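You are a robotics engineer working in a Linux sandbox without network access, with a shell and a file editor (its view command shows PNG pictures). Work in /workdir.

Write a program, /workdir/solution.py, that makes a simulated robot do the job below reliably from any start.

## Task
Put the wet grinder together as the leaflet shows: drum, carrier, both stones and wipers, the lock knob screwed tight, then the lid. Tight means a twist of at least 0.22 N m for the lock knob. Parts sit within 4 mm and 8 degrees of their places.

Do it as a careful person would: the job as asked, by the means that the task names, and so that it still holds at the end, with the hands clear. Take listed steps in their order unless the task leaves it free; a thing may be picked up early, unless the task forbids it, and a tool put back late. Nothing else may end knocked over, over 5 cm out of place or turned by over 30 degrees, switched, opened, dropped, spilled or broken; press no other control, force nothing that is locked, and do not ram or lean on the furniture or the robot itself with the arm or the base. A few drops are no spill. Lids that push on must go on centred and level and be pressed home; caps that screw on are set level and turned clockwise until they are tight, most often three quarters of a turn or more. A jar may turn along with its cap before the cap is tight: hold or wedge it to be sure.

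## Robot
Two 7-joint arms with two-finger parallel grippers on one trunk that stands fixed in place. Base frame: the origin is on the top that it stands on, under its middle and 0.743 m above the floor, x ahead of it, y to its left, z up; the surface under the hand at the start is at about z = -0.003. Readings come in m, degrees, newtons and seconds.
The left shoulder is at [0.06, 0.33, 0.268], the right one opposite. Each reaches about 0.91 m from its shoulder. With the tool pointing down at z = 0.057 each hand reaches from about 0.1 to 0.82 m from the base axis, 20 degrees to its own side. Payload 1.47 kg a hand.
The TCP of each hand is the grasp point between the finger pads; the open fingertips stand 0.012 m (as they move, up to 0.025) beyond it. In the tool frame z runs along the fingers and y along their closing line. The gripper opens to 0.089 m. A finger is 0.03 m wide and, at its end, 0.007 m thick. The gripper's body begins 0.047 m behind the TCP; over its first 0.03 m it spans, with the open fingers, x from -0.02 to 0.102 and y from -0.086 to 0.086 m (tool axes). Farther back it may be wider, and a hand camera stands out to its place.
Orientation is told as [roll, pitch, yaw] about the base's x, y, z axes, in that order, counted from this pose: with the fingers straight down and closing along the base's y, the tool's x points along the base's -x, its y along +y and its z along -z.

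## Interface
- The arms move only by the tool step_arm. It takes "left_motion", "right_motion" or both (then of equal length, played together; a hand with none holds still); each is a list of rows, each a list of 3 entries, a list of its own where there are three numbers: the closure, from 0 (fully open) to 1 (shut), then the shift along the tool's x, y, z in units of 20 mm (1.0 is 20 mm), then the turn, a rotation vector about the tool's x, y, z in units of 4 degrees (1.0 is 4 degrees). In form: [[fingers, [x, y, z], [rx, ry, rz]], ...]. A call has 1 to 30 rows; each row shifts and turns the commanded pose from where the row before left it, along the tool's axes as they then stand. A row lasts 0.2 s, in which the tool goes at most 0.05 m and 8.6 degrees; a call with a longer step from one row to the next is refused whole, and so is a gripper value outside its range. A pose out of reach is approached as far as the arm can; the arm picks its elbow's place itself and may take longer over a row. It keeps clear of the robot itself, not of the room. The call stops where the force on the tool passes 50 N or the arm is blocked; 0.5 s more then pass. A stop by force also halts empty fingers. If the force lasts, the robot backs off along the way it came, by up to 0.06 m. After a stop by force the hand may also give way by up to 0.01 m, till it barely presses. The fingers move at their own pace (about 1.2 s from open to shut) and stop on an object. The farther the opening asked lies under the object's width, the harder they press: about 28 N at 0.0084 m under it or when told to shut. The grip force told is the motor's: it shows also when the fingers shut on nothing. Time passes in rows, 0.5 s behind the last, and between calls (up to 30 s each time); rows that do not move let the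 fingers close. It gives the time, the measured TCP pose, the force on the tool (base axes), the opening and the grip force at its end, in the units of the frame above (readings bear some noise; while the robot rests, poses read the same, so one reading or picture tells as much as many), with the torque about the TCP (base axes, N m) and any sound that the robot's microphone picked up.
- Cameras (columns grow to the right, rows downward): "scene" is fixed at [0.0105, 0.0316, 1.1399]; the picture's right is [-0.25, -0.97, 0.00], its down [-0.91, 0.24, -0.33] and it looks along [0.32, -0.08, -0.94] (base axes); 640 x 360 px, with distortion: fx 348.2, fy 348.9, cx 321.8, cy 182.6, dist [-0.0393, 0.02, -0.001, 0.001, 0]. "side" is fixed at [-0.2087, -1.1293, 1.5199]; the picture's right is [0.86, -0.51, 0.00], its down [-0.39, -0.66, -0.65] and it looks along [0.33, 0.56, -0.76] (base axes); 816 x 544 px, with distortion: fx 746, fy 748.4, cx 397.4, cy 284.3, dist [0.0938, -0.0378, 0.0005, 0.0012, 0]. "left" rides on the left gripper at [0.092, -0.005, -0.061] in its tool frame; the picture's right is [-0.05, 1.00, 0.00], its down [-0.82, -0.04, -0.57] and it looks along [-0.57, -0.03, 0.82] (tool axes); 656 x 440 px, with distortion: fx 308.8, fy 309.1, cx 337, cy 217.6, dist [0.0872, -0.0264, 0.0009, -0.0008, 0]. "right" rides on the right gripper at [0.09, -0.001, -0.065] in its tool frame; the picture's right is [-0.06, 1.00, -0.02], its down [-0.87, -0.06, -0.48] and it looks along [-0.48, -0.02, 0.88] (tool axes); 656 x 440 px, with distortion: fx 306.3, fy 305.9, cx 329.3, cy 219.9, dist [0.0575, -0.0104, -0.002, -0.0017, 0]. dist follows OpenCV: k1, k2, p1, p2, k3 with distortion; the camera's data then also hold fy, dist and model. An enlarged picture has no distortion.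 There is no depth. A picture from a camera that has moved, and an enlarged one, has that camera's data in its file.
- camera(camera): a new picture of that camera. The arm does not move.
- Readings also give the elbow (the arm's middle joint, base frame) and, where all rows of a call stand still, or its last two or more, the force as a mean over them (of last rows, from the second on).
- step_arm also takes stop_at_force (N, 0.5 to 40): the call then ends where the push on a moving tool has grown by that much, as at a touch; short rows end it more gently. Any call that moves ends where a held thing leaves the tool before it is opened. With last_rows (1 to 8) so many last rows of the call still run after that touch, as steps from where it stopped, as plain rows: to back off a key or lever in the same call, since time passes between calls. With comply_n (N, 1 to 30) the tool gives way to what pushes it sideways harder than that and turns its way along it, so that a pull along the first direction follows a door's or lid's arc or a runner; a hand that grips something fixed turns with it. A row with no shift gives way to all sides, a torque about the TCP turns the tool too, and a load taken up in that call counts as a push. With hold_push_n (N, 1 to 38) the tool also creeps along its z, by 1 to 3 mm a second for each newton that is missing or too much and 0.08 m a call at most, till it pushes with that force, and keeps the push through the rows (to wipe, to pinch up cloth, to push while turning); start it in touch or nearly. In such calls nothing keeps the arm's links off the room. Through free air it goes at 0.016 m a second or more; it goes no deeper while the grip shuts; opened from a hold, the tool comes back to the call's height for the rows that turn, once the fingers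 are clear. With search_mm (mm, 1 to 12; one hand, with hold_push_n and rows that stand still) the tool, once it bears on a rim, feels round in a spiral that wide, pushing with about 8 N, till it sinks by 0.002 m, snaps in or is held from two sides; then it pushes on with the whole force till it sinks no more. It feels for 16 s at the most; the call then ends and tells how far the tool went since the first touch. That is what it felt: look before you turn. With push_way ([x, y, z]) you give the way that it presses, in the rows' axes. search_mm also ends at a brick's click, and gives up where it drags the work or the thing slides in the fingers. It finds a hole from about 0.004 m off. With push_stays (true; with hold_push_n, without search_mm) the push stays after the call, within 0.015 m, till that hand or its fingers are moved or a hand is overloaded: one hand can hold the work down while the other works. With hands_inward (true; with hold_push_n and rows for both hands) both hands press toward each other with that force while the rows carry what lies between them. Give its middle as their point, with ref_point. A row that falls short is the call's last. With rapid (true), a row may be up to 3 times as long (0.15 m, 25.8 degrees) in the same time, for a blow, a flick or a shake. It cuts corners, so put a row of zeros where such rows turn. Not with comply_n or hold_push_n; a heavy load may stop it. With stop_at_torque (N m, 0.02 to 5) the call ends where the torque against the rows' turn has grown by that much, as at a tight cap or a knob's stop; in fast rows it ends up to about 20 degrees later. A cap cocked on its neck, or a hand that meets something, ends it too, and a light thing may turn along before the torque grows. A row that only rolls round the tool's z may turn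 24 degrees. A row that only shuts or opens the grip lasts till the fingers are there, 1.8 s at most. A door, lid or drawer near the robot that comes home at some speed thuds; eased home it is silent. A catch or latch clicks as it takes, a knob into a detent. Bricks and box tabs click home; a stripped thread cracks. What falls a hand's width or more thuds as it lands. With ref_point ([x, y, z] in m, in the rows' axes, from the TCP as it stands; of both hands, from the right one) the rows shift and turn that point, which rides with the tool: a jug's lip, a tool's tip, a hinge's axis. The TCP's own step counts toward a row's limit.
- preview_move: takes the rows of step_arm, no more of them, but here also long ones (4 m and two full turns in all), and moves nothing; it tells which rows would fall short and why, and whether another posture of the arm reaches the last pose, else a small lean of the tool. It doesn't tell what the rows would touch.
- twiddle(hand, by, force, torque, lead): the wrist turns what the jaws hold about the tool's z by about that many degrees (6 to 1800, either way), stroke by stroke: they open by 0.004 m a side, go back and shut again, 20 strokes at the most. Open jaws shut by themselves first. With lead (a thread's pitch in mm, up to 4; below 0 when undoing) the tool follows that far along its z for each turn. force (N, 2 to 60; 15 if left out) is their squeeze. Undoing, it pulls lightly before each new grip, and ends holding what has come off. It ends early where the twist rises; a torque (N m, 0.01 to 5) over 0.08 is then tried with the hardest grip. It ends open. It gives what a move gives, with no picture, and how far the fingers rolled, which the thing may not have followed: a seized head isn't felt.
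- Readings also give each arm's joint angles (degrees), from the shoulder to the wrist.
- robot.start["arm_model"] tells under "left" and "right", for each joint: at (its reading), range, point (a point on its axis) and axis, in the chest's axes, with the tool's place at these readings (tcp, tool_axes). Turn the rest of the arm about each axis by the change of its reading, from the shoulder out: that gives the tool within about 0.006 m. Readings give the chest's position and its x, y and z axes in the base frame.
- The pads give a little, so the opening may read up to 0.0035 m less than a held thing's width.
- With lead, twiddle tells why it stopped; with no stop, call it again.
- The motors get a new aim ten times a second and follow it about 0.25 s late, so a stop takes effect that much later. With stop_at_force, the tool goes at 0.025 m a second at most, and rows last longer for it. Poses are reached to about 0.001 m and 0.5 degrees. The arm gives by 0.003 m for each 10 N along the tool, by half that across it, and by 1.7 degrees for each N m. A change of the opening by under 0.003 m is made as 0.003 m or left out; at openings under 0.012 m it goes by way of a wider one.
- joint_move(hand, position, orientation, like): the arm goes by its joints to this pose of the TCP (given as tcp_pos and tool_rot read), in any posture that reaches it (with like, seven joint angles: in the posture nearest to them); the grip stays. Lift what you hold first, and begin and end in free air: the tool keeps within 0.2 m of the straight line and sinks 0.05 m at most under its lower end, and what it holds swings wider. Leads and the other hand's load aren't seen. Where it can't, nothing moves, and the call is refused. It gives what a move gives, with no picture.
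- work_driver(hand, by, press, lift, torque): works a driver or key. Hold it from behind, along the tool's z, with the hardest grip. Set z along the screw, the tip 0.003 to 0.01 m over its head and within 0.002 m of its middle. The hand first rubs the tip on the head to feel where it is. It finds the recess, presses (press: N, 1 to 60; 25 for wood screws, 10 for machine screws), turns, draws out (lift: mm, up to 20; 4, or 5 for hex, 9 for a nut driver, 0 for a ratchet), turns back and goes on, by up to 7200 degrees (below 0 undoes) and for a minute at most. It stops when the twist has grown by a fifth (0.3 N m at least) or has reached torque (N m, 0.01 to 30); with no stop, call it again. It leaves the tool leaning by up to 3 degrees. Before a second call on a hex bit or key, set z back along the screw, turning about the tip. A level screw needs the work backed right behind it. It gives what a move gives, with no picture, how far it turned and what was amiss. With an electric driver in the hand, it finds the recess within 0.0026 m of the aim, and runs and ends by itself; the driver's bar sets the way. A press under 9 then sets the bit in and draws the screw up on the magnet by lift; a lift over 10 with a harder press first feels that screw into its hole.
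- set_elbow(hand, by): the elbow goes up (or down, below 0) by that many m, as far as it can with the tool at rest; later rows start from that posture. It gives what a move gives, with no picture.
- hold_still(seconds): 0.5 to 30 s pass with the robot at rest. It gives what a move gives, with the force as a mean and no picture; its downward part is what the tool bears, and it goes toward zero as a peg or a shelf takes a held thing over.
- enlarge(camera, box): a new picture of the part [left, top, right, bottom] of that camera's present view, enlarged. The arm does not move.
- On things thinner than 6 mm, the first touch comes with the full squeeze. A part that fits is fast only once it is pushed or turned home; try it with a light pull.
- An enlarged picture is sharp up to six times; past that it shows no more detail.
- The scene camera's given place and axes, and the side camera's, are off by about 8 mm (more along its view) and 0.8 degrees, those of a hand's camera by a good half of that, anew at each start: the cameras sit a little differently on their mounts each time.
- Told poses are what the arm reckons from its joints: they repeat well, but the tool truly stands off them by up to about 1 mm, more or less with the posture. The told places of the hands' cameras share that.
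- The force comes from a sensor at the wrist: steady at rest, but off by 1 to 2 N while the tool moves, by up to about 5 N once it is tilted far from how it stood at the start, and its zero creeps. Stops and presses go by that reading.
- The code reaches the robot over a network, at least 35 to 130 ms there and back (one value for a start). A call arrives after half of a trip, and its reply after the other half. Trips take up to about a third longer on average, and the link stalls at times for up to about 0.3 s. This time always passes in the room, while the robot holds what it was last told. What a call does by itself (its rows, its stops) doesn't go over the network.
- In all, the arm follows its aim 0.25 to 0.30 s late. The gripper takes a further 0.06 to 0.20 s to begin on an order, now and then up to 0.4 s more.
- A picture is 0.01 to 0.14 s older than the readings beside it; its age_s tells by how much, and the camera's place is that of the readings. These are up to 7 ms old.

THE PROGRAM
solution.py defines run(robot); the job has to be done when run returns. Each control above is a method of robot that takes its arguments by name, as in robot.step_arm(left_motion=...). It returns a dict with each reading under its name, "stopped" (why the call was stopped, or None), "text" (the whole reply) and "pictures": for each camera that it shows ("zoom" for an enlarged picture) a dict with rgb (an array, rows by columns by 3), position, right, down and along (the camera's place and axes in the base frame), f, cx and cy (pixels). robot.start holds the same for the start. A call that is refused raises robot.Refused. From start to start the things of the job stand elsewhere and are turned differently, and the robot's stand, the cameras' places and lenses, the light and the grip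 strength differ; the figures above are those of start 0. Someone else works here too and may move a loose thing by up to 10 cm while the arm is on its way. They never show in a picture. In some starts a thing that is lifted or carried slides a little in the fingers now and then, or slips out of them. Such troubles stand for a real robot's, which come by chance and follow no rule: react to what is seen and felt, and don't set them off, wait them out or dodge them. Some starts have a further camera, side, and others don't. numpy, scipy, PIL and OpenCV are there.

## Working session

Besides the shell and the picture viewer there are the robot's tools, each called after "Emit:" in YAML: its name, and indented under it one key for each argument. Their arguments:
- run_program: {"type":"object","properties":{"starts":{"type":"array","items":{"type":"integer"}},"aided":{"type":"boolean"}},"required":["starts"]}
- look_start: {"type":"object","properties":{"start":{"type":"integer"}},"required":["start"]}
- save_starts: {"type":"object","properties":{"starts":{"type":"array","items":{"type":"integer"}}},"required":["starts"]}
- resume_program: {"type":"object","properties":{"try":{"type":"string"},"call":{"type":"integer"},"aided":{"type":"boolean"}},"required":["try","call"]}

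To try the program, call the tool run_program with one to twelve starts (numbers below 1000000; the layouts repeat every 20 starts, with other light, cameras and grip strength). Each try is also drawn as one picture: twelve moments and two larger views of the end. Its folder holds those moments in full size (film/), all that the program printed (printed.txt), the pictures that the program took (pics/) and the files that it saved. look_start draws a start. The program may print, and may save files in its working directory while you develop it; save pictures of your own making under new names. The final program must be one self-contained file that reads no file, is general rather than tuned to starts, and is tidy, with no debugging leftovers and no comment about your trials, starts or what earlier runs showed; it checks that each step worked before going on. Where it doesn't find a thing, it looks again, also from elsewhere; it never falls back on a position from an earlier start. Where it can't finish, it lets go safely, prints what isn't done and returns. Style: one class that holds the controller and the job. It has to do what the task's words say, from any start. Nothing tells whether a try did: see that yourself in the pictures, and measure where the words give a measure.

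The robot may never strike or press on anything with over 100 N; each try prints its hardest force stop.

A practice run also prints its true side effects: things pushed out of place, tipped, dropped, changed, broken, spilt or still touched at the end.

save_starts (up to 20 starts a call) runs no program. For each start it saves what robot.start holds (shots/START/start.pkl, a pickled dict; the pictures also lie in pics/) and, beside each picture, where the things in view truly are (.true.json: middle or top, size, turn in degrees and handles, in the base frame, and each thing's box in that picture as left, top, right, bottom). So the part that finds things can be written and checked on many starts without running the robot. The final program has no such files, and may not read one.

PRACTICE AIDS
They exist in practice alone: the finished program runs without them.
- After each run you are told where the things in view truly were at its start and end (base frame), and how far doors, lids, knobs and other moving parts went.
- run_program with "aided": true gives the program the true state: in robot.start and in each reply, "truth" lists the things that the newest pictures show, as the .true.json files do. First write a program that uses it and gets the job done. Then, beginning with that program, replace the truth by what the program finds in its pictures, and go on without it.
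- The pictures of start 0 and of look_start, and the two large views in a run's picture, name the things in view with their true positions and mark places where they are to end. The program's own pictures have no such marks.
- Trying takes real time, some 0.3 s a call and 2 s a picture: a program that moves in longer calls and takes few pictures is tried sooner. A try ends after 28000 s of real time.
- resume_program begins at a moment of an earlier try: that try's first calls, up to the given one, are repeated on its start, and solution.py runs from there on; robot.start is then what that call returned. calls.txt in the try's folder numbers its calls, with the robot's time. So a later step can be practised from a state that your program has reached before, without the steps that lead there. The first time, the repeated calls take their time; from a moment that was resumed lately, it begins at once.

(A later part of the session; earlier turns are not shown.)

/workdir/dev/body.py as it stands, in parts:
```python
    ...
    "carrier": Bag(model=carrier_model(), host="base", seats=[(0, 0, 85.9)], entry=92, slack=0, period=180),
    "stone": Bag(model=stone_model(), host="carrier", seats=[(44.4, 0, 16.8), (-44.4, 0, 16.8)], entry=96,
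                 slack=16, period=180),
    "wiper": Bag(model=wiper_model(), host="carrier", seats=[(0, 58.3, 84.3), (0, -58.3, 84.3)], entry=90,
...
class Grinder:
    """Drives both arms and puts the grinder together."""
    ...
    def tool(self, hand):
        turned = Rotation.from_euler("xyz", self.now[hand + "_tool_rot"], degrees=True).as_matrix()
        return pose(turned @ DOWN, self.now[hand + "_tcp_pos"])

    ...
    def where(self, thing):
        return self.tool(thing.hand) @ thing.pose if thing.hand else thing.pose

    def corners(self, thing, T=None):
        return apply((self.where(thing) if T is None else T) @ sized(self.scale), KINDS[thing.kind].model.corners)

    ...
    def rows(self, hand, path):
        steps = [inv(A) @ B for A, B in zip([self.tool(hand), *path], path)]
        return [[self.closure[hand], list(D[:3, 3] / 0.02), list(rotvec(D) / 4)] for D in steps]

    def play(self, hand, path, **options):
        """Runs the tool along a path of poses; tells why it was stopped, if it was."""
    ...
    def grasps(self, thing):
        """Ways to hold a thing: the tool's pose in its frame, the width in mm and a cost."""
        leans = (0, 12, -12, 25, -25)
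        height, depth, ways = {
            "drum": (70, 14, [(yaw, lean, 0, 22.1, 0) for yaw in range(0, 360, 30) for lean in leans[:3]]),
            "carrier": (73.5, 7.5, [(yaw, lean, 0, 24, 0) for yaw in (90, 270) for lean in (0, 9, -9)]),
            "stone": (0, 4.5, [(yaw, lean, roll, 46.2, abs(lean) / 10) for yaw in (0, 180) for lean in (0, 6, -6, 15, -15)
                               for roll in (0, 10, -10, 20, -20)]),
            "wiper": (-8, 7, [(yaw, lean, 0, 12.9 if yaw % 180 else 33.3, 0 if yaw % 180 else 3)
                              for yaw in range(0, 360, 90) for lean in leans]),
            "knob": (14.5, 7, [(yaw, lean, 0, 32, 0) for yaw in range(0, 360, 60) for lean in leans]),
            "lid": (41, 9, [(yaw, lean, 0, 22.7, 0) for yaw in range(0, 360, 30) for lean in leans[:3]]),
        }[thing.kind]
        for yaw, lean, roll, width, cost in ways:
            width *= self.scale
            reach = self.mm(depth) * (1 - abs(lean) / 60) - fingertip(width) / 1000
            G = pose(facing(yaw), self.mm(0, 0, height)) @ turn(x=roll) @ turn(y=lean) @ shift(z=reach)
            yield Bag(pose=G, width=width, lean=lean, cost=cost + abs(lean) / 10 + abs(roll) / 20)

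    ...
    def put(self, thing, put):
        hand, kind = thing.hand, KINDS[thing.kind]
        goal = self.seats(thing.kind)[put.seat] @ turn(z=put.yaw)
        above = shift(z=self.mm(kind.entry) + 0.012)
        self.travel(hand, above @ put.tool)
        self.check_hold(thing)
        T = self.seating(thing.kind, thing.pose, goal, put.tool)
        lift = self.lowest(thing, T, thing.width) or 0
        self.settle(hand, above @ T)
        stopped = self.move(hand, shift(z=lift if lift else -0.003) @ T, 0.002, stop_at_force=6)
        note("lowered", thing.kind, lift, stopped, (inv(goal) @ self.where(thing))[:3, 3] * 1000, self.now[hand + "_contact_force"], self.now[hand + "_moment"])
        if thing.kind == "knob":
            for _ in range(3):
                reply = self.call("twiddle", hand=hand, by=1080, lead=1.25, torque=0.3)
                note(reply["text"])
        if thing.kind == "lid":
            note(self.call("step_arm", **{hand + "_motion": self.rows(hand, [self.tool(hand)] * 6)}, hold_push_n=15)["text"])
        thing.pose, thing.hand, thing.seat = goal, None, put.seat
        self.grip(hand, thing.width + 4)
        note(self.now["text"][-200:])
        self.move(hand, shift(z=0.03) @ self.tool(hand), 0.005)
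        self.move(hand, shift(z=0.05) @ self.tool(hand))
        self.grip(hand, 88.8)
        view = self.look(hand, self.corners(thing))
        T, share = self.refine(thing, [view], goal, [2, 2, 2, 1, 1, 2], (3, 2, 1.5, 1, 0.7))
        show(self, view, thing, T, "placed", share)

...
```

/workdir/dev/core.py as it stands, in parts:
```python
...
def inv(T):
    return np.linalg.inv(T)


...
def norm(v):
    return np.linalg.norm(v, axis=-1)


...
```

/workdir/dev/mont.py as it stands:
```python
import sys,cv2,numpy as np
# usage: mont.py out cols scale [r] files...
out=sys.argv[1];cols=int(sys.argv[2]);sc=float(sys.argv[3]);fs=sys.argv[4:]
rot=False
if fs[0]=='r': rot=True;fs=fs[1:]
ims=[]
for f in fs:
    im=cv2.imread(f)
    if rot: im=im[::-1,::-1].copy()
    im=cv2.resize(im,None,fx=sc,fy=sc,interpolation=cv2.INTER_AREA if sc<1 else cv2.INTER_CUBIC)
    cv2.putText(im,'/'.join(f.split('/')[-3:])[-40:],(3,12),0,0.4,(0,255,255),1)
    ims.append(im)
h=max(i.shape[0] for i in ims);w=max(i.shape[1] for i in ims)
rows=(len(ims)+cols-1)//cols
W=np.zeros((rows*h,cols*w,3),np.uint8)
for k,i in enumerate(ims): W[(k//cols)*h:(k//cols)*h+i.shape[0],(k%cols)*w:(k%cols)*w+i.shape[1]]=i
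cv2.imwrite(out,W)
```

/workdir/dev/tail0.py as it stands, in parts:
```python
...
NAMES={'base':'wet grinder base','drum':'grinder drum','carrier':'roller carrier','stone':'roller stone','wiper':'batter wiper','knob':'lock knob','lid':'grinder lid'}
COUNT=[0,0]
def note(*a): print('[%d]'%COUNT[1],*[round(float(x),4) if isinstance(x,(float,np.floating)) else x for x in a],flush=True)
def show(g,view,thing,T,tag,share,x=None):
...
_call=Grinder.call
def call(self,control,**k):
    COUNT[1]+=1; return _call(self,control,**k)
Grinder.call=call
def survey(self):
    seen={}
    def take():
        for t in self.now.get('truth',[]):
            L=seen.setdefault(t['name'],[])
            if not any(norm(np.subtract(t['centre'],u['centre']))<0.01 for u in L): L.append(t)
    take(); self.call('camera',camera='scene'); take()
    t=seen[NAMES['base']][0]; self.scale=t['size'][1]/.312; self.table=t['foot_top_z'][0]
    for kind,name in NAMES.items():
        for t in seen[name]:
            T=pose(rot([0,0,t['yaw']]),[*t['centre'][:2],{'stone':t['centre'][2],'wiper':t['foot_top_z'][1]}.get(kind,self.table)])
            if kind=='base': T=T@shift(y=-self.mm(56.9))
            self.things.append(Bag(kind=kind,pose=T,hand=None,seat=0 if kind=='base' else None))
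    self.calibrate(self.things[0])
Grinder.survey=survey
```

Emit:
run_program:
  starts: [0]
  aided: true

```text
start 0: the program ran to its end; ended at 705 s after 276 calls; force stops 0; side effects: none; picture: runs/010_start0/film.png
truly, at the start (base frame, m): wet grinder base middle [0.37, -0.07, 0.086], turned -80.0 degrees; grinder drum middle [0.46, 0.227, 0.05], turned -60.0 degrees; roller carrier middle [0.287, -0.352, 0.037], turned -77.0 degrees; roller stone middle [0.297, 0.224, 0.031], turned -173.0 degrees; roller stone middle [0.305, 0.142, 0.031], turned -168.0 degrees; batter wiper middle [0.283, 0.325, 0.05], turned 93.0 degrees; batter wiper middle [0.275, 0.287, 0.05], turned 102.0 degrees; grinder lid middle [0.531, -0.314, 0.02], turned -95.0 degrees; lock knob middle [0.345, -0.455, 0.008], turned -54.0 degrees; roller holder middle [0.286, 0.233, 0.015], turned -78.0 degrees
truly, at the end (base frame, m): wet grinder base middle [0.37, -0.07, 0.086], turned -80.0 degrees; grinder drum middle [0.315, -0.079, 0.122], turned -140.0 degrees; roller carrier middle [0.315, -0.081, 0.123], turned -80.0 degrees; roller stone middle [0.323, -0.121, 0.103], turned 100.0 degrees; roller stone middle [0.308, -0.038, 0.103], turned 100.0 degrees; batter wiper middle [0.258, -0.091, 0.125], turned 100.0 degrees; batter wiper middle [0.372, -0.071, 0.125], turned 101.0 degrees; grinder lid middle [0.316, -0.078, 0.192], turned -141.0 degrees; lock knob middle [0.314, -0.08, 0.174], turned 88.0 degrees
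l_rot: [-0.2, -1.3, 148.5]
right_contact_force: [-0.1, 0.2, 0.4]
right_mean force: [-0.22, 0.36, 0.67]
right_moment: [-0.04, -0.02, -0.02]
right_finger_gap: 0.0448
right_gripper_force: 0.0
right_joint angles: [8.5, -23.8, 32.8, 141.7, 16.1, 59.9, 62.2]
right_elbow: [-0.0211, -0.3131, 0.554]
chest position: [-0.0002, -0.0001, 0.268]
chest axes: [[1.0, 0.0, 0.0], [0.0, 1.0, 0.0], [0.0, 0.0, 1.0]]
fingers rolled: 385.0
strokes: 5
stopped: the twist at the wrist rose to the torque asked for
[216] ow: [-0.0211, -0.3131, 0.554]
right joints allow a turn about the tool's z of: [150.0, -250.0]
chest position: [-0.0002, -0.0001, 0.268]
chest axes: [[1.0, 0.0, 0.0], [0.0, 1.0, 0.0], [0.0, 0.0, 1.0]]
[220] placed knob share 0.87 [-0.13 -1.55  1.09 -0.13 -0.02 -3.88]
[220] plan lid right 0.0569 0 0.0082 [  0.47   1.96   0.05 263.04   0.     0.  ] [  0.36  44.47   0.22 175.96   0.     0.  ]
[223] pick lid share 0.9954 [ 0.48 -1.14 -1.85 -0.15  0.08  0.04]
[231] grip 22.0 22.7124 28.1 [-0.6, -0.3, 1.0]
[232] lifted 22.0 [-0.3, -0.1, -0.9]
[234] hold lid share 0.9398 [-0.1   0.18  0.46  0.13  0.01  0.03]
[239] lowered lid 0 stopped in row 13 (right hand): the force on the tool changed by as much as was asked; the commanded pose now lies on the row's line, as far along as the tool got [ 0.38 -0.89  1.24] [-0.2, 0.1, -0.8] [-0.02, -0.04, -0.02]
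[240] time: 692.0
left_tcp_pos: [0.2269, 0.5289, 0.4001]
left_tool_rot: [-0.2, 0.0, 169.9]
left_contact_force: [1.0, -0.1, -0.5]
left_mean force: [1.01, -0.02, -0.37]
left_moment: [0.03, 0.13, -0.01]
left_finger_gap: 0.0888
left_gripper_force: 0.0
left_joint angles: [-11.2, -44.6, -21.1, 121.8, -15.1, 100.4, -39.4]
left_elbow: [-0.1109, 0.3149, 0.511]
right_tcp_pos: [0.3133, -0.0799, 0.2211]
right_tool_rot: [0.0, 0.4, -139.7]
right_contact_force: [-5.8, -2.8, 14.4]
right_mean force: [-5.12, -3.01, 12.55]
right_moment: [-0.12, 0.08, 0.02]
right_finger_gap: 0.022
right_gripper_force: 27.9
right_joint angles: [16.2, -24.4, 25.7, 139.6, 11.7, 62.8, -5.8]
right_elbow: [-0.0211, -0.33, 0.5539]
right joints allow a turn about the tool's z of: [220.0, -180.0]
chest position: [-0.0002, -0.0001, 0.268]
chest axes: [[1.0, 0.0, 0.0002], [0.0, 1.0, 0.0], [-0.0002, 0.0, 1.0]]
[241] bow: [-0.0211, -0.33, 0.5539]
right joints allow a turn about the tool's z of: [220.0, -180.0]
chest position: [-0.0002, -0.0001, 0.268]
chest axes: [[1.0, 0.0, 0.0], [0.0, 1.0, 0.0], [0.0, 0.0, 1.0]]
[245] placed lid share 0.7028 [ 0.93  0.57 -1.19  0.78  0.33 -0.57]
```

```bash
cd /workdir
grep -v -E '^(left_|right_|chest|right joints|left joints)' runs/010_start0/printed.txt | sed 's/stopped in row.*tool got/STOP/' | cut -c1-330; cd dev; python mont.py m.png 6 0.5 ../runs/010_start0/v*.jpg
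```

```text
[36] calibrated [ -1.6    0.45 -12.33   0.48   0.01   0.3   -3.96   2.9   -6.14   0.05   0.23   0.02   0.41   0.35  -1.15   0.42   0.05] 1.0005 [314.38 -80.22  -4.15] [0.96 0.91 0.94 0.98 0.96 0.95 0.92 0.95 0.96 0.92 0.99 0.94 0.98 0.98 0.98 0.99 0.98 1.  ]
[37] plan drum left 0.1662 0 0.0079 [  0.41 -14.42   0.08 224.42   0.     0.  ] [  0.48 -58.17   0.15 188.59   0.     0.  ]
[40] pick drum share 0.8784 [-0.08 -0.28 -0.43 -0.02 -0.02  0.01]
[48] grip 22.0 22.1121 28.2 [0.9, -1.1, 0.3]
[49] lifted 22.0 [0.2, -0.2, -8.5]
[51] hold drum share 0.8864 [-0.24 -0.55  0.33 -0.48  0.56 -0.  ]
[58] lowered drum 0 None [ 0.19 -1.17  1.25] [-0.7, 1.4, 2.1] [0.04, 0.04, -0.05]
[59] bow: [-0.136, -0.4349, 0.4659]
[63] placed drum share 0.8664 [-0.19 -1.18  1.33  0.   -0.03 -0.26]
[65] plan carrier right 0.1439 0 0.008 [  0.23  -5.51   0.09 198.51   0.     0.  ] [  0.36  44.47   0.17 145.96   0.     0.  ]
[68] pick carrier share 0.9813 [ 1.27 -0.93 -0.57 -0.09 -0.1   0.28]
[76] grip 24.0 24.0131 27.9 [0.3, 0.3, 0.2]
[77] lifted 24.0 [-0.1, 0.0, -1.1]
[79] hold carrier share 0.931 [-0.24 -0.22  0.23  0.16 -0.04  0.01]
[85] lowered carrier 0 STOP [ 0.53 -0.61 -0.4 ] [-1.3, 0.0, 0.5] [-0.03, -0.03, 0.0]
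[86] ow: [0.0292, -0.3549, 0.5631]
[90] placed carrier share 0.8996 [ 1.55 -0.54 -0.01 -0.21 -0.15 -0.18]
[91] plan stone left 1.4075 0 0.0079 [  0.31 -37.46   0.05 229.46   0.     0.  ] [  0.44 -56.07   0.12 156.49   0.     0.  ]
[94] pick stone share 0.994 [ 0.2  -0.68 -0.18 -0.    0.34 -0.24]
[102] grip 46.4 46.2252 26.9 [0.4, 0.0, 0.3]
[103] lifted 46.4 [0.4, -0.1, -2.1]
[105] hold stone share 0.9649 [-0.14 -0.06  0.34  0.07  0.49  0.06]
[111] lowered stone 0.014 None [ 1.17 -0.36 12.57] [0.5, -0.2, -1.9] [0.03, 0.06, 0.01]
[112] lbow: [-0.1359, -0.414, 0.476]
[116] placed stone share 0.9858 [-0.29 -0.83  1.78 -0.05 -0.22  0.79]
[116] plan stone left 2.2902 0 0.0079 [  0.26 -24.68   0.05 211.68   8.51   5.25] [  0.52 -59.94   0.12 160.37   0.    -0.  ]
[119] pick stone share 0.9941 [ 0.7  -0.02  0.18  0.   -0.47 -0.19]
[127] grip 46.4 46.2252 27.8 [0.4, 0.0, 0.5]
[128] lifted 46.4 [0.5, -0.2, -2.1]
[130] hold stone share 0.9707 [-0.02 -0.15  0.32  0.13 -0.03 -0.01]
[136] lowered stone 0.013 None [ 0.09  0.26 12.26] [0.4, -0.3, -2.0] [0.06, 0.06, 0.01]
[137] lbow: [-0.1359, -0.414, 0.476]
[141] placed stone share 0.7246 [-0.77 -0.1   1.37 -0.07 -0.08 -0.53]
[141] plan wiper left 0.7231 0 0.0041 [  0.22  -1.26   0.1  184.26   0.     0.  ] [  0.46 -64.88   0.18 255.31   0.     0.  ]
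[144] pick wiper share 0.9788 [-0.05  0.01  0.12 -0.   -0.01 -0.18]
[152] grip 13.2 12.907 28.0 [0.6, -0.4, -0.1]
[153] lifted 12.8 [0.7, -0.4, -0.5]
[155] hold wiper share 1.0 [ 0.03  0.65  0.73  0.37 -0.94  0.61]
[161] lowered wiper 0 None [-1.7  -1.35 -2.94] [-2.9, 0.9, 2.6] [0.05, 0.16, 0.03]
[162] elbow: [-0.1359, -0.414, 0.476]
[166] placed wiper share 1.0 [-1.41 -1.48 -1.7  -0.34  0.11  0.55]
[166] plan wiper left 0.5404 0 0.0081 [  0.22 -11.27   0.1  203.27   0.     0.  ] [  0.51 -52.02   0.18 242.44   0.     0.  ]
[169] pick wiper share 0.8741 [ 0.74  0.63  0.08 -0.    0.03 -0.53]
[177] grip 12.8 12.907 27.9 [0.7, -0.4, 0.0]
[178] lifted 12.8 [0.8, -0.4, -0.6]
[180] hold wiper share 0.987 [ 0.49  0.04  0.24  0.06 -1.14  0.74]
[186] lowered wiper 0 STOP [-0.66 -1.09  0.6 ] [-0.1, 0.0, 0.4] [0.06, 0.13, -0.01]
[187] lbow: [-0.1359, -0.414, 0.476]
[191] placed wiper share 1.0 [-0.84  0.23 -0.14 -0.18  0.25  0.27]
[193] plan knob right 0.0009 0 0.008 [  0.31 -23.65   0.03 209.65   0.     0.  ] [  0.36  44.47   0.19 175.96   0.     0.  ]
[196] pick knob share 1.0 [-0.3  -0.93 -0.39  0.   -0.   -0.06]
[204] grip 29.6 32.0175 27.7 [-0.3, -0.1, 0.6]
[205] lifted 29.6 [-0.4, 0.1, 0.0]
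[207] hold knob share 0.9896 [ 0.11  0.33 -0.26 -0.28  0.52 -0.04]
[212] lowered knob 0 STOP [-0.49  0.01  8.82] [-0.7, 0.0, 0.6] [-0.03, -0.06, 0.01]
[213] time: 533.7
fingers rolled: 1060.0
strokes: 7
[214] time: 599.6
fingers rolled: 940.0
strokes: 6
[215] time: 646.6
fingers rolled: 385.0
strokes: 5
stopped: the twist at the wrist rose to the torque asked for
[216] ow: [-0.0211, -0.3131, 0.554]
[220] placed knob share 0.87 [-0.13 -1.55  1.09 -0.13 -0.02 -3.88]
[220] plan lid right 0.0569 0 0.0082 [  0.47   1.96   0.05 263.04   0.     0.  ] [  0.36  44.47   0.22 175.96   0.     0.  ]
[223] pick lid share 0.9954 [ 0.48 -1.14 -1.85 -0.15  0.08  0.04]
[231] grip 22.0 22.7124 28.1 [-0.6, -0.3, 1.0]
[232] lifted 22.0 [-0.3, -0.1, -0.9]
[234] hold lid share 0.9398 [-0.1   0.18  0.46  0.13  0.01  0.03]
[239] lowered lid 0 STOP [ 0.38 -0.89  1.24] [-0.2, 0.1, -0.8] [-0.02, -0.04, -0.02]
[240] time: 692.0
[241] bow: [-0.0211, -0.33, 0.5539]
[245] placed lid share 0.7028 [ 0.93  0.57 -1.19  0.78  0.33 -0.57]
```

View /workdir/dev/m.png

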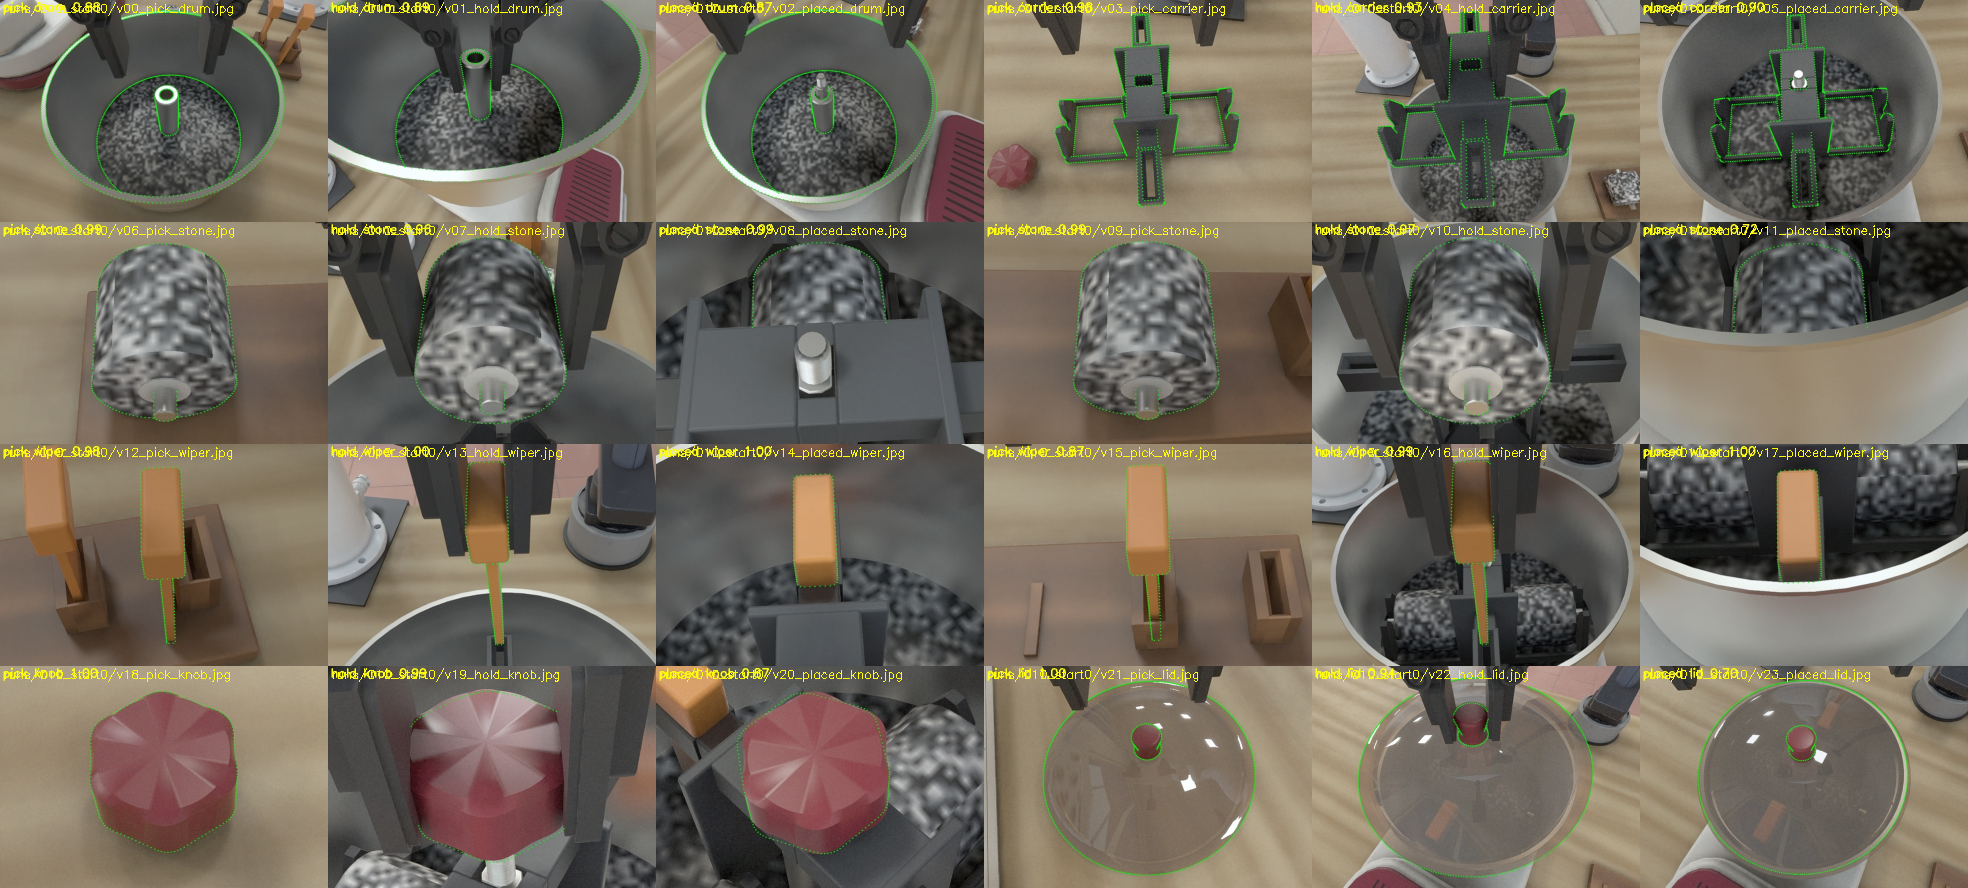

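```bash
cd /workdir; ls runs/010_start0/film; grep -n -B3 -A22 'time: 533.7' runs/010_start0/printed.txt | tail -12 | cut -c1-200; tail -3 runs/010_start0/calls.txt | cut -c1-200
```

```text
00_0s.png
01_23s.png
02_58s.png
03_92s.png
04_125s.png
05_158s.png
06_188s.png
07_239s.png
08_305s.png
09_385s.png
10_534s.png
11_705s.png
85-right_tool_rot: [0.5, 0.0, 60.5]
86-right_contact_force: [-0.3, 0.0, 0.3]
87-right_mean force: [-0.12, 0.05, 0.27]
88-right_moment: [0.0, -0.05, -0.01]
89-right_finger_gap: 0.0448
90-right_gripper_force: 0.1
91-right_joint angles: [3.6, -25.4, 37.5, 141.3, 17.9, 60.8, 148.8]
92-right_elbow: [-0.03, -0.3041, 0.5511]
93-chest position: [-0.0002, -0.0001, 0.268]
94-chest axes: [[1.0, 0.0, 0.0], [0.0, 1.0, 0.0], [0.0, 0.0, 1.0]]
95-fingers rolled: 1060.0
96-strokes: 7
274 699.1 s step_arm
275 699.2 s enlarge
276 704.7 s step_arm
```

View /workdir/runs/010_start0/film.png

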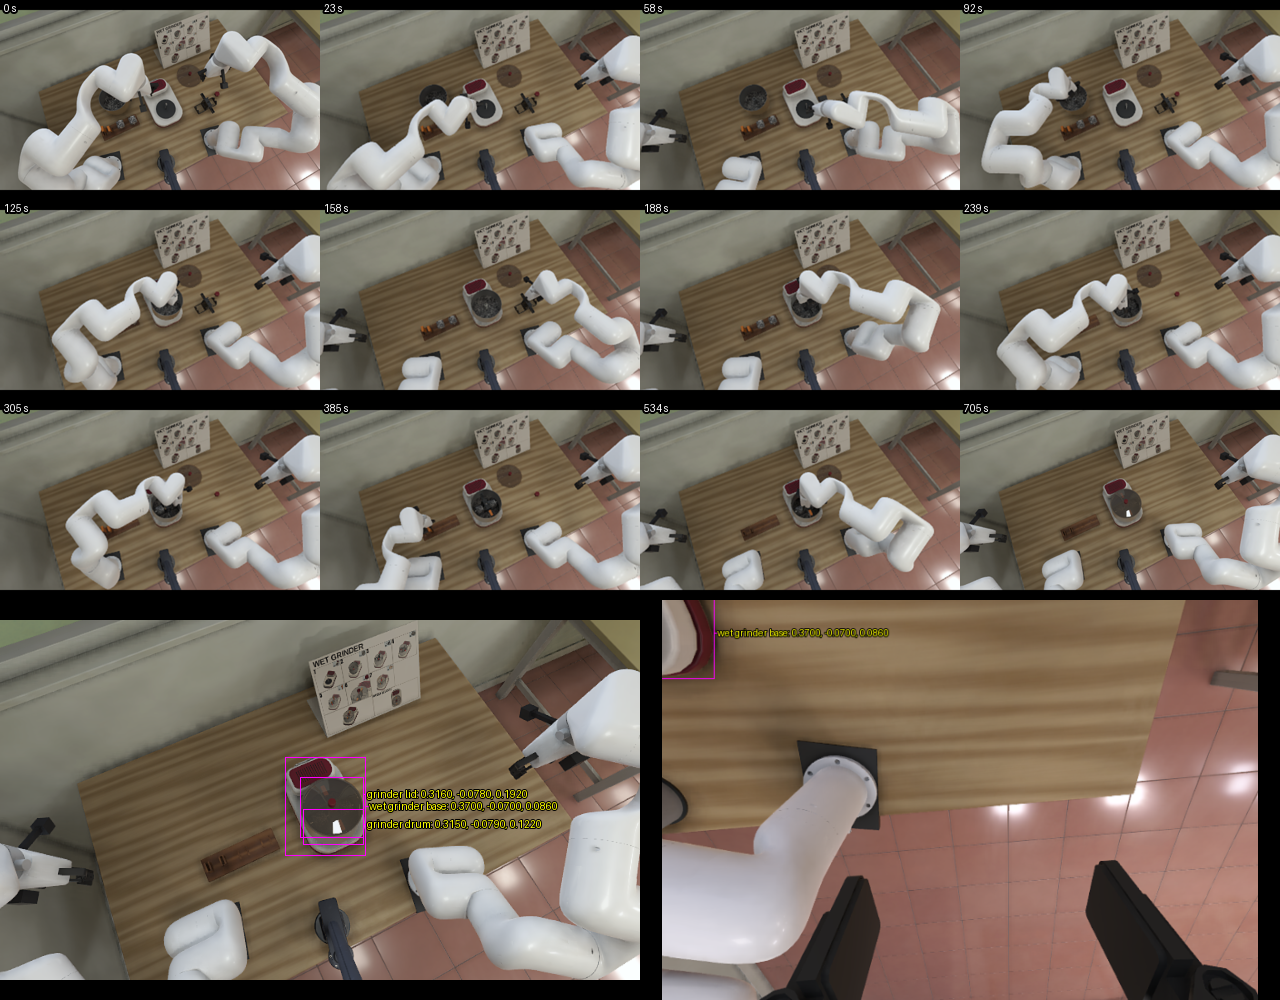

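```bash
cd /workdir/dev; python - <<'EOF'
s=open('body.py').read()
s=s.replace("(44.4, 0, 16.8), (-44.4, 0, 16.8)","(44.4, 0, 19.3), (-44.4, 0, 19.3)").replace("slack=16","slack=14")
s=s.replace("""            for _ in range(3):
                reply = self.call("twiddle", hand=hand, by=1080, lead=1.25, torque=0.3)
                note(reply["text"])""","""            for _ in range(3):
                reply = self.call("twiddle", hand=hand, by=1800, lead=1.25, torque=0.33)
                note(reply["fingers rolled"], reply["strokes"], reply["stopped"], (inv(goal) @ self.where(thing))[:3, 3] * 1000)
                if reply["stopped"]:
                    break""")
s=s.replace("""            note(self.call("step_arm", **{hand + "_motion": self.rows(hand, [self.tool(hand)] * 6)}, hold_push_n=15)["text"])""","""            self.play(hand, [self.tool(hand)] * 6, hold_push_n=15)
            note("pressed", (inv(goal) @ self.where(thing))[:3, 3] * 1000)""")
s=s.replace("""        note(self.now["text"][-200:])\n""","")
s=s.replace("(0, 0, 6, -6","(0, 6, -6").replace("(14.5, 7, [(yaw, lean, 0, 32, 0)","(14.5, 7, [(yaw, lean, 0, 30, 0)")
open('body.py','w').write(s)
s=open('tail0.py').read()
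s=s.replace("def note(*a): print('[%d]'%COUNT[1],*[round(float(x),4) if isinstance(x,(float,np.floating)) else x for x in a],flush=True)",
"def note(*a): print('[%d]'%COUNT[1],*[round(float(x),4) if isinstance(x,(float,np.floating)) else x[:75] if isinstance(x,str) and x.startswith('stopped in') else x for x in a],file=open('log.txt','a'))")
s=s.replace("""def call(self,control,**k):
    COUNT[1]+=1; return _call(self,control,**k)
Grinder.call=call""","""LAST={}
def call(self,control,**k):
    r=_call(self,control,**k)
    for key in r:
        if 'sound' in key or 'heard' in key: note('SOUND',r[key])
    for t in r.get('truth',[]):
        kind=next((a for a,b in NAMES.items() if b==t['name']),None)
        mine=[self.corners(th) for th in self.things if th.kind==kind]
        if mine and kind!='base':
            d=min(norm((c.min(0)+c.max(0))[:2]/2-t['centre'][:2]) for c in mine)
            if d>0.006 and LAST.get(kind)!=t['centre']: LAST[kind]=t['centre']; note('TRUTH differs',kind,d*1000,t['centre'],t['yaw'],t['tilt'])
    return r
Grinder.call=call
class Counted:
    def __init__(s,r): s._r=r
    def __getattr__(s,k):
        f=getattr(s._r,k)
        if k in('start','Refused'): return f
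        def g(**a): COUNT[1]+=1; return f(**a)
        return g
def run(robot):
    import traceback
    t=time.time(); g=Grinder(Counted(robot))
    try: g.run()
    except Exception:
        note('EXC',traceback.format_exc()[-600:]); print('EXC'); g.call('camera',camera='scene')
    note('real',time.time()-t,'cpu',time.process_time())""")
open('tail0.py','w').write(s)
EOF
cat core.py shapes.py body.py tail0.py > ../solution.py
```

```text
(no output)
```

Emit:
run_program:
  starts: [1,2,3,4,5,7,8,9]
  aided: true

```text
start 1: the program ran to its end; ended at 679 s after 277 calls; force stops 0; side effects: none; picture: runs/011_start1/film.png
truly, at the start (base frame, m): wet grinder base middle [0.439, 0.082, 0.088], turned -91.0 degrees; grinder drum middle [0.487, 0.317, 0.048], turned -107.0 degrees; roller carrier middle [0.279, -0.202, 0.034], turned -85.0 degrees; roller stone middle [0.209, 0.309, 0.027], turned 178.0 degrees; roller stone middle [0.207, 0.219, 0.027], turned 178.0 degrees; batter wiper middle [0.213, 0.434, 0.048], turned -92.0 degrees; batter wiper middle [0.212, 0.381, 0.048], turned 88.0 degrees; grinder lid middle [0.484, -0.262, 0.015], turned -104.0 degrees; lock knob middle [0.261, -0.321, 0.002], turned -104.0 degrees; wet grinder leaflet middle [0.724, -0.292, 0.131], turned -90.0 degrees; roller holder middle [0.21, 0.321, 0.01], turned -92.0 degrees
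truly, at the end (base frame, m): wet grinder base middle [0.439, 0.082, 0.088], turned -91.0 degrees; grinder drum middle [0.376, 0.082, 0.127], turned -99.0 degrees; roller carrier middle [0.377, 0.082, 0.128], turned -90.0 degrees; roller stone middle [0.376, 0.132, 0.106], turned -91.0 degrees; batter wiper middle [0.314, 0.083, 0.131], turned -90.0 degrees; batter wiper middle [0.441, 0.082, 0.131], turned 90.0 degrees; grinder lid middle [0.377, 0.083, 0.204], turned -1.0 degrees; lock knob middle [0.377, 0.083, 0.184], turned 171.0 degrees; roller holder middle [0.21, 0.321, 0.01], turned -92.0 degrees

start 2: the program ran to its end; ended at 650 s after 274 calls; force stops 0; side effects: none; picture: runs/011_start2/film.png
truly, at the start (base frame, m): wet grinder base middle [0.356, 0.013, 0.086], turned -74.0 degrees; grinder drum middle [0.468, 0.276, 0.049], turned -53.0 degrees; roller carrier middle [0.26, -0.244, 0.035], turned -76.0 degrees; roller stone middle [0.261, 0.285, 0.029], turned 10.0 degrees; roller stone middle [0.28, 0.202, 0.029], turned -168.0 degrees; batter wiper middle [0.227, 0.418, 0.048], turned 89.0 degrees; batter wiper middle [0.246, 0.353, 0.048], turned -76.0 degrees; grinder lid middle [0.508, -0.357, 0.017], turned -95.0 degrees; lock knob middle [0.252, -0.39, 0.004], turned -87.0 degrees; roller holder middle [0.259, 0.296, 0.012], turned -78.0 degrees
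truly, at the end (base frame, m): wet grinder base middle [0.356, 0.013, 0.086], turned -74.0 degrees; grinder drum middle [0.299, -0.004, 0.124], turned -129.0 degrees; roller carrier middle [0.299, -0.004, 0.125], turned -74.0 degrees; roller stone middle [0.286, 0.043, 0.104], turned -74.0 degrees; roller stone middle [0.312, -0.048, 0.105], turned 106.0 degrees; batter wiper middle [0.24, -0.02, 0.128], turned 105.0 degrees; batter wiper middle [0.358, 0.013, 0.128], turned -74.0 degrees; grinder lid middle [0.299, -0.003, 0.198], turned 16.0 degrees; lock knob middle [0.299, -0.004, 0.179], turned -91.0 degrees

start 3: the program ran to its end; ended at 332 s after 179 calls; force stops 0; side effects: none; picture: runs/011_start3/film.png
truly, at the start (base frame, m): wet grinder base middle [0.42, 0.089, 0.091], turned -98.0 degrees; grinder drum middle [0.532, 0.357, 0.052], turned -111.0 degrees; roller carrier middle [0.204, -0.152, 0.038], turned -84.0 degrees; roller stone middle [0.341, 0.409, 0.032], turned 169.0 degrees; roller stone middle [0.324, 0.323, 0.032], turned 169.0 degrees; batter wiper middle [0.349, 0.514, 0.052], turned 88.0 degrees; batter wiper middle [0.355, 0.479, 0.052], turned 79.0 degrees; grinder lid middle [0.444, -0.285, 0.02], turned -103.0 degrees; lock knob middle [0.219, -0.295, 0.007], turned -102.0 degrees; roller holder middle [0.343, 0.421, 0.015], turned -101.0 degrees; wet grinder leaflet middle [0.668, -0.283, 0.132], turned -99.0 degrees
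truly, at the end (base frame, m): wet grinder base middle [0.42, 0.089, 0.091], turned -98.0 degrees; grinder drum middle [0.359, 0.099, 0.13], turned -61.0 degrees; roller carrier middle [0.359, 0.098, 0.131], turned 82.0 degrees; roller stone middle [0.365, 0.147, 0.11], turned 82.0 degrees; roller stone middle [0.353, 0.051, 0.11], turned 82.0 degrees; batter wiper middle [0.349, 0.514, 0.052], turned 88.0 degrees; batter wiper middle [0.332, 0.361, 0.016], turned -10.0 degrees; grinder lid middle [0.444, -0.285, 0.02], turned -103.0 degrees; lock knob middle [0.219, -0.295, 0.007], turned -102.0 degrees; roller holder middle [0.343, 0.421, 0.015], turned -101.0 degrees
EXC

start 4: the program ran to its end; ended at 113 s after 64 calls; force stops 0; side effects: none; picture: runs/011_start4/film.png
truly, at the start (base frame, m): wet grinder base middle [0.394, 0.071, 0.09], turned -113.0 degrees; grinder drum middle [0.549, 0.268, 0.05], turned -81.0 degrees; roller carrier middle [0.198, -0.15, 0.035], turned -86.0 degrees; roller stone middle [0.379, 0.358, 0.028], turned 145.0 degrees; roller stone middle [0.327, 0.284, 0.028], turned 145.0 degrees; batter wiper middle [0.453, 0.463, 0.049], turned 55.0 degrees; batter wiper middle [0.419, 0.438, 0.049], turned 58.0 degrees; grinder lid middle [0.403, -0.244, 0.016], turned -101.0 degrees; lock knob middle [0.218, -0.292, 0.003], turned -112.0 degrees; roller holder middle [0.386, 0.369, 0.011], turned -125.0 degrees
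truly, at the end (base frame, m): wet grinder base middle [0.394, 0.071, 0.09], turned -113.0 degrees; grinder drum middle [0.548, 0.269, 0.05], turned -89.0 degrees; roller carrier middle [0.198, -0.15, 0.035], turned -86.0 degrees; roller stone middle [0.379, 0.358, 0.028], turned 145.0 degrees; roller stone middle [0.327, 0.284, 0.028], turned 145.0 degrees; batter wiper middle [0.453, 0.463, 0.049], turned 55.0 degrees; batter wiper middle [0.419, 0.438, 0.049], turned 58.0 degrees; grinder lid middle [0.403, -0.244, 0.016], turned -101.0 degrees; lock knob middle [0.218, -0.292, 0.003], turned -112.0 degrees; roller holder middle [0.386, 0.369, 0.011], turned -125.0 degrees
EXC

start 5: the program ran to its end; ended at 98 s after 59 calls; force stops 0; side effects: wg drum is still touched; picture: runs/011_start5/film.png
truly, at the start (base frame, m): wet grinder base middle [0.442, 0.048, 0.088], turned -65.0 degrees; grinder drum middle [0.387, 0.36, 0.05], turned -61.0 degrees; roller carrier middle [0.322, -0.233, 0.037], turned -65.0 degrees; roller stone middle [0.204, 0.249, 0.031], turned -168.0 degrees; roller stone middle [0.229, 0.167, 0.031], turned -172.0 degrees; batter wiper middle [0.18, 0.365, 0.05], turned 102.0 degrees; batter wiper middle [0.185, 0.333, 0.05], turned 89.0 degrees; grinder lid middle [0.522, -0.202, 0.019], turned -86.0 degrees; lock knob middle [0.411, -0.334, 0.007], turned -72.0 degrees; roller holder middle [0.202, 0.26, 0.015], turned -78.0 degrees; wet grinder leaflet middle [0.794, -0.287, 0.126], turned -78.0 degrees
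truly, at the end (base frame, m): wet grinder base middle [0.442, 0.048, 0.088], turned -65.0 degrees; grinder drum middle [0.357, 0.316, 0.05], turned -61.0 degrees; roller carrier middle [0.322, -0.233, 0.037], turned -65.0 degrees; roller stone middle [0.204, 0.249, 0.031], turned -168.0 degrees; roller stone middle [0.229, 0.167, 0.031], turned -172.0 degrees; batter wiper middle [0.18, 0.365, 0.05], turned 102.0 degrees; batter wiper middle [0.185, 0.333, 0.05], turned 89.0 degrees; grinder lid middle [0.522, -0.202, 0.019], turned -86.0 degrees; lock knob middle [0.411, -0.334, 0.007], turned -72.0 degrees; roller holder middle [0.202, 0.26, 0.015], turned -78.0 degrees
EXC

start 7: the program ran to its end; ended at 713 s after 267 calls; force stops 0; side effects: none; picture: runs/011_start7/film.png
truly, at the start (base frame, m): wet grinder base middle [0.424, -0.251, 0.093], turned -92.0 degrees; grinder drum middle [0.425, 0.011, 0.052], turned -101.0 degrees; roller carrier middle [0.39, -0.489, 0.038], turned -61.0 degrees; roller stone middle [0.178, 0.037, 0.031], turned -169.0 degrees; roller stone middle [0.195, -0.053, 0.032], turned -172.0 degrees; batter wiper middle [0.141, 0.14, 0.052], turned 103.0 degrees; batter wiper middle [0.164, 0.11, 0.052], turned -82.0 degrees; grinder lid middle [0.582, -0.545, 0.019], turned -82.0 degrees; lock knob middle [0.386, -0.665, 0.005], turned -73.0 degrees; roller holder middle [0.176, 0.049, 0.013], turned -79.0 degrees
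truly, at the end (base frame, m): wet grinder base middle [0.424, -0.251, 0.093], turned -92.0 degrees; grinder drum middle [0.36, -0.249, 0.133], turned 142.0 degrees; roller carrier middle [0.361, -0.249, 0.134], turned -91.0 degrees; roller stone middle [0.361, -0.299, 0.112], turned -91.0 degrees; roller stone middle [0.361, -0.2, 0.112], turned -91.0 degrees; batter wiper middle [0.296, -0.248, 0.137], turned -90.0 degrees; batter wiper middle [0.426, -0.249, 0.137], turned -90.0 degrees; grinder lid middle [0.36, -0.25, 0.211], turned -153.0 degrees; lock knob middle [0.361, -0.249, 0.192], turned -10.0 degrees

start 8: the program ran to its end; ended at 102 s after 54 calls; force stops 0; side effects: none; picture: runs/011_start8/film.png
truly, at the start (base frame, m): wet grinder base middle [0.497, -0.218, 0.088], turned -72.0 degrees; grinder drum middle [0.492, 0.061, 0.049], turned -74.0 degrees; roller carrier middle [0.374, -0.542, 0.035], turned -74.0 degrees; roller stone middle [0.21, 0.031, 0.028], turned -166.0 degrees; roller stone middle [0.231, -0.055, 0.028], turned -166.0 degrees; batter wiper middle [0.161, 0.162, 0.048], turned 100.0 degrees; batter wiper middle [0.167, 0.112, 0.048], turned 120.0 degrees; grinder lid middle [0.588, -0.538, 0.016], turned -66.0 degrees; lock knob middle [0.461, -0.655, 0.003], turned -55.0 degrees; roller holder middle [0.207, 0.043, 0.011], turned -76.0 degrees
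truly, at the end (base frame, m): wet grinder base middle [0.497, -0.218, 0.088], turned -72.0 degrees; grinder drum middle [0.493, 0.059, 0.049], turned -82.0 degrees; roller carrier middle [0.374, -0.542, 0.035], turned -74.0 degrees; roller stone middle [0.21, 0.031, 0.028], turned -166.0 degrees; roller stone middle [0.231, -0.055, 0.028], turned -166.0 degrees; batter wiper middle [0.161, 0.162, 0.048], turned 100.0 degrees; batter wiper middle [0.167, 0.112, 0.048], turned 120.0 degrees; grinder lid middle [0.588, -0.538, 0.016], turned -66.0 degrees; lock knob middle [0.461, -0.655, 0.003], turned -55.0 degrees; roller holder middle [0.207, 0.043, 0.011], turned -76.0 degrees
EXC

start 9: the program ran to its end; ended at 161 s after 90 calls; force stops 0; side effects: wg carrier is still touched; picture: runs/011_start9/film.png
truly, at the start (base frame, m): wet grinder base middle [0.363, 0.052, 0.092], turned -115.0 degrees; grinder drum middle [0.55, 0.273, 0.051], turned -93.0 degrees; roller carrier middle [0.223, -0.172, 0.037], turned -104.0 degrees; roller stone middle [0.317, 0.364, 0.03], turned -174.0 degrees; roller stone middle [0.327, 0.273, 0.03], turned -174.0 degrees; batter wiper middle [0.289, 0.507, 0.051], turned 99.0 degrees; batter wiper middle [0.289, 0.459, 0.051], turned 94.0 degrees; grinder lid middle [0.402, -0.285, 0.017], turned -105.0 degrees; lock knob middle [0.207, -0.327, 0.004], turned -73.0 degrees; roller holder middle [0.315, 0.377, 0.012], turned -84.0 degrees
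truly, at the end (base frame, m): wet grinder base middle [0.363, 0.052, 0.092], turned -115.0 degrees; grinder drum middle [0.305, 0.079, 0.133], turned 128.0 degrees; roller carrier middle [0.167, -0.163, 0.037], turned -104.0 degrees; roller stone middle [0.317, 0.364, 0.03], turned -174.0 degrees; roller stone middle [0.327, 0.273, 0.03], turned -174.0 degrees; batter wiper middle [0.289, 0.507, 0.051], turned 99.0 degrees; batter wiper middle [0.289, 0.459, 0.051], turned 94.0 degrees; grinder lid middle [0.402, -0.285, 0.017], turned -105.0 degrees; lock knob middle [0.207, -0.327, 0.004], turned -73.0 degrees
EXC
```

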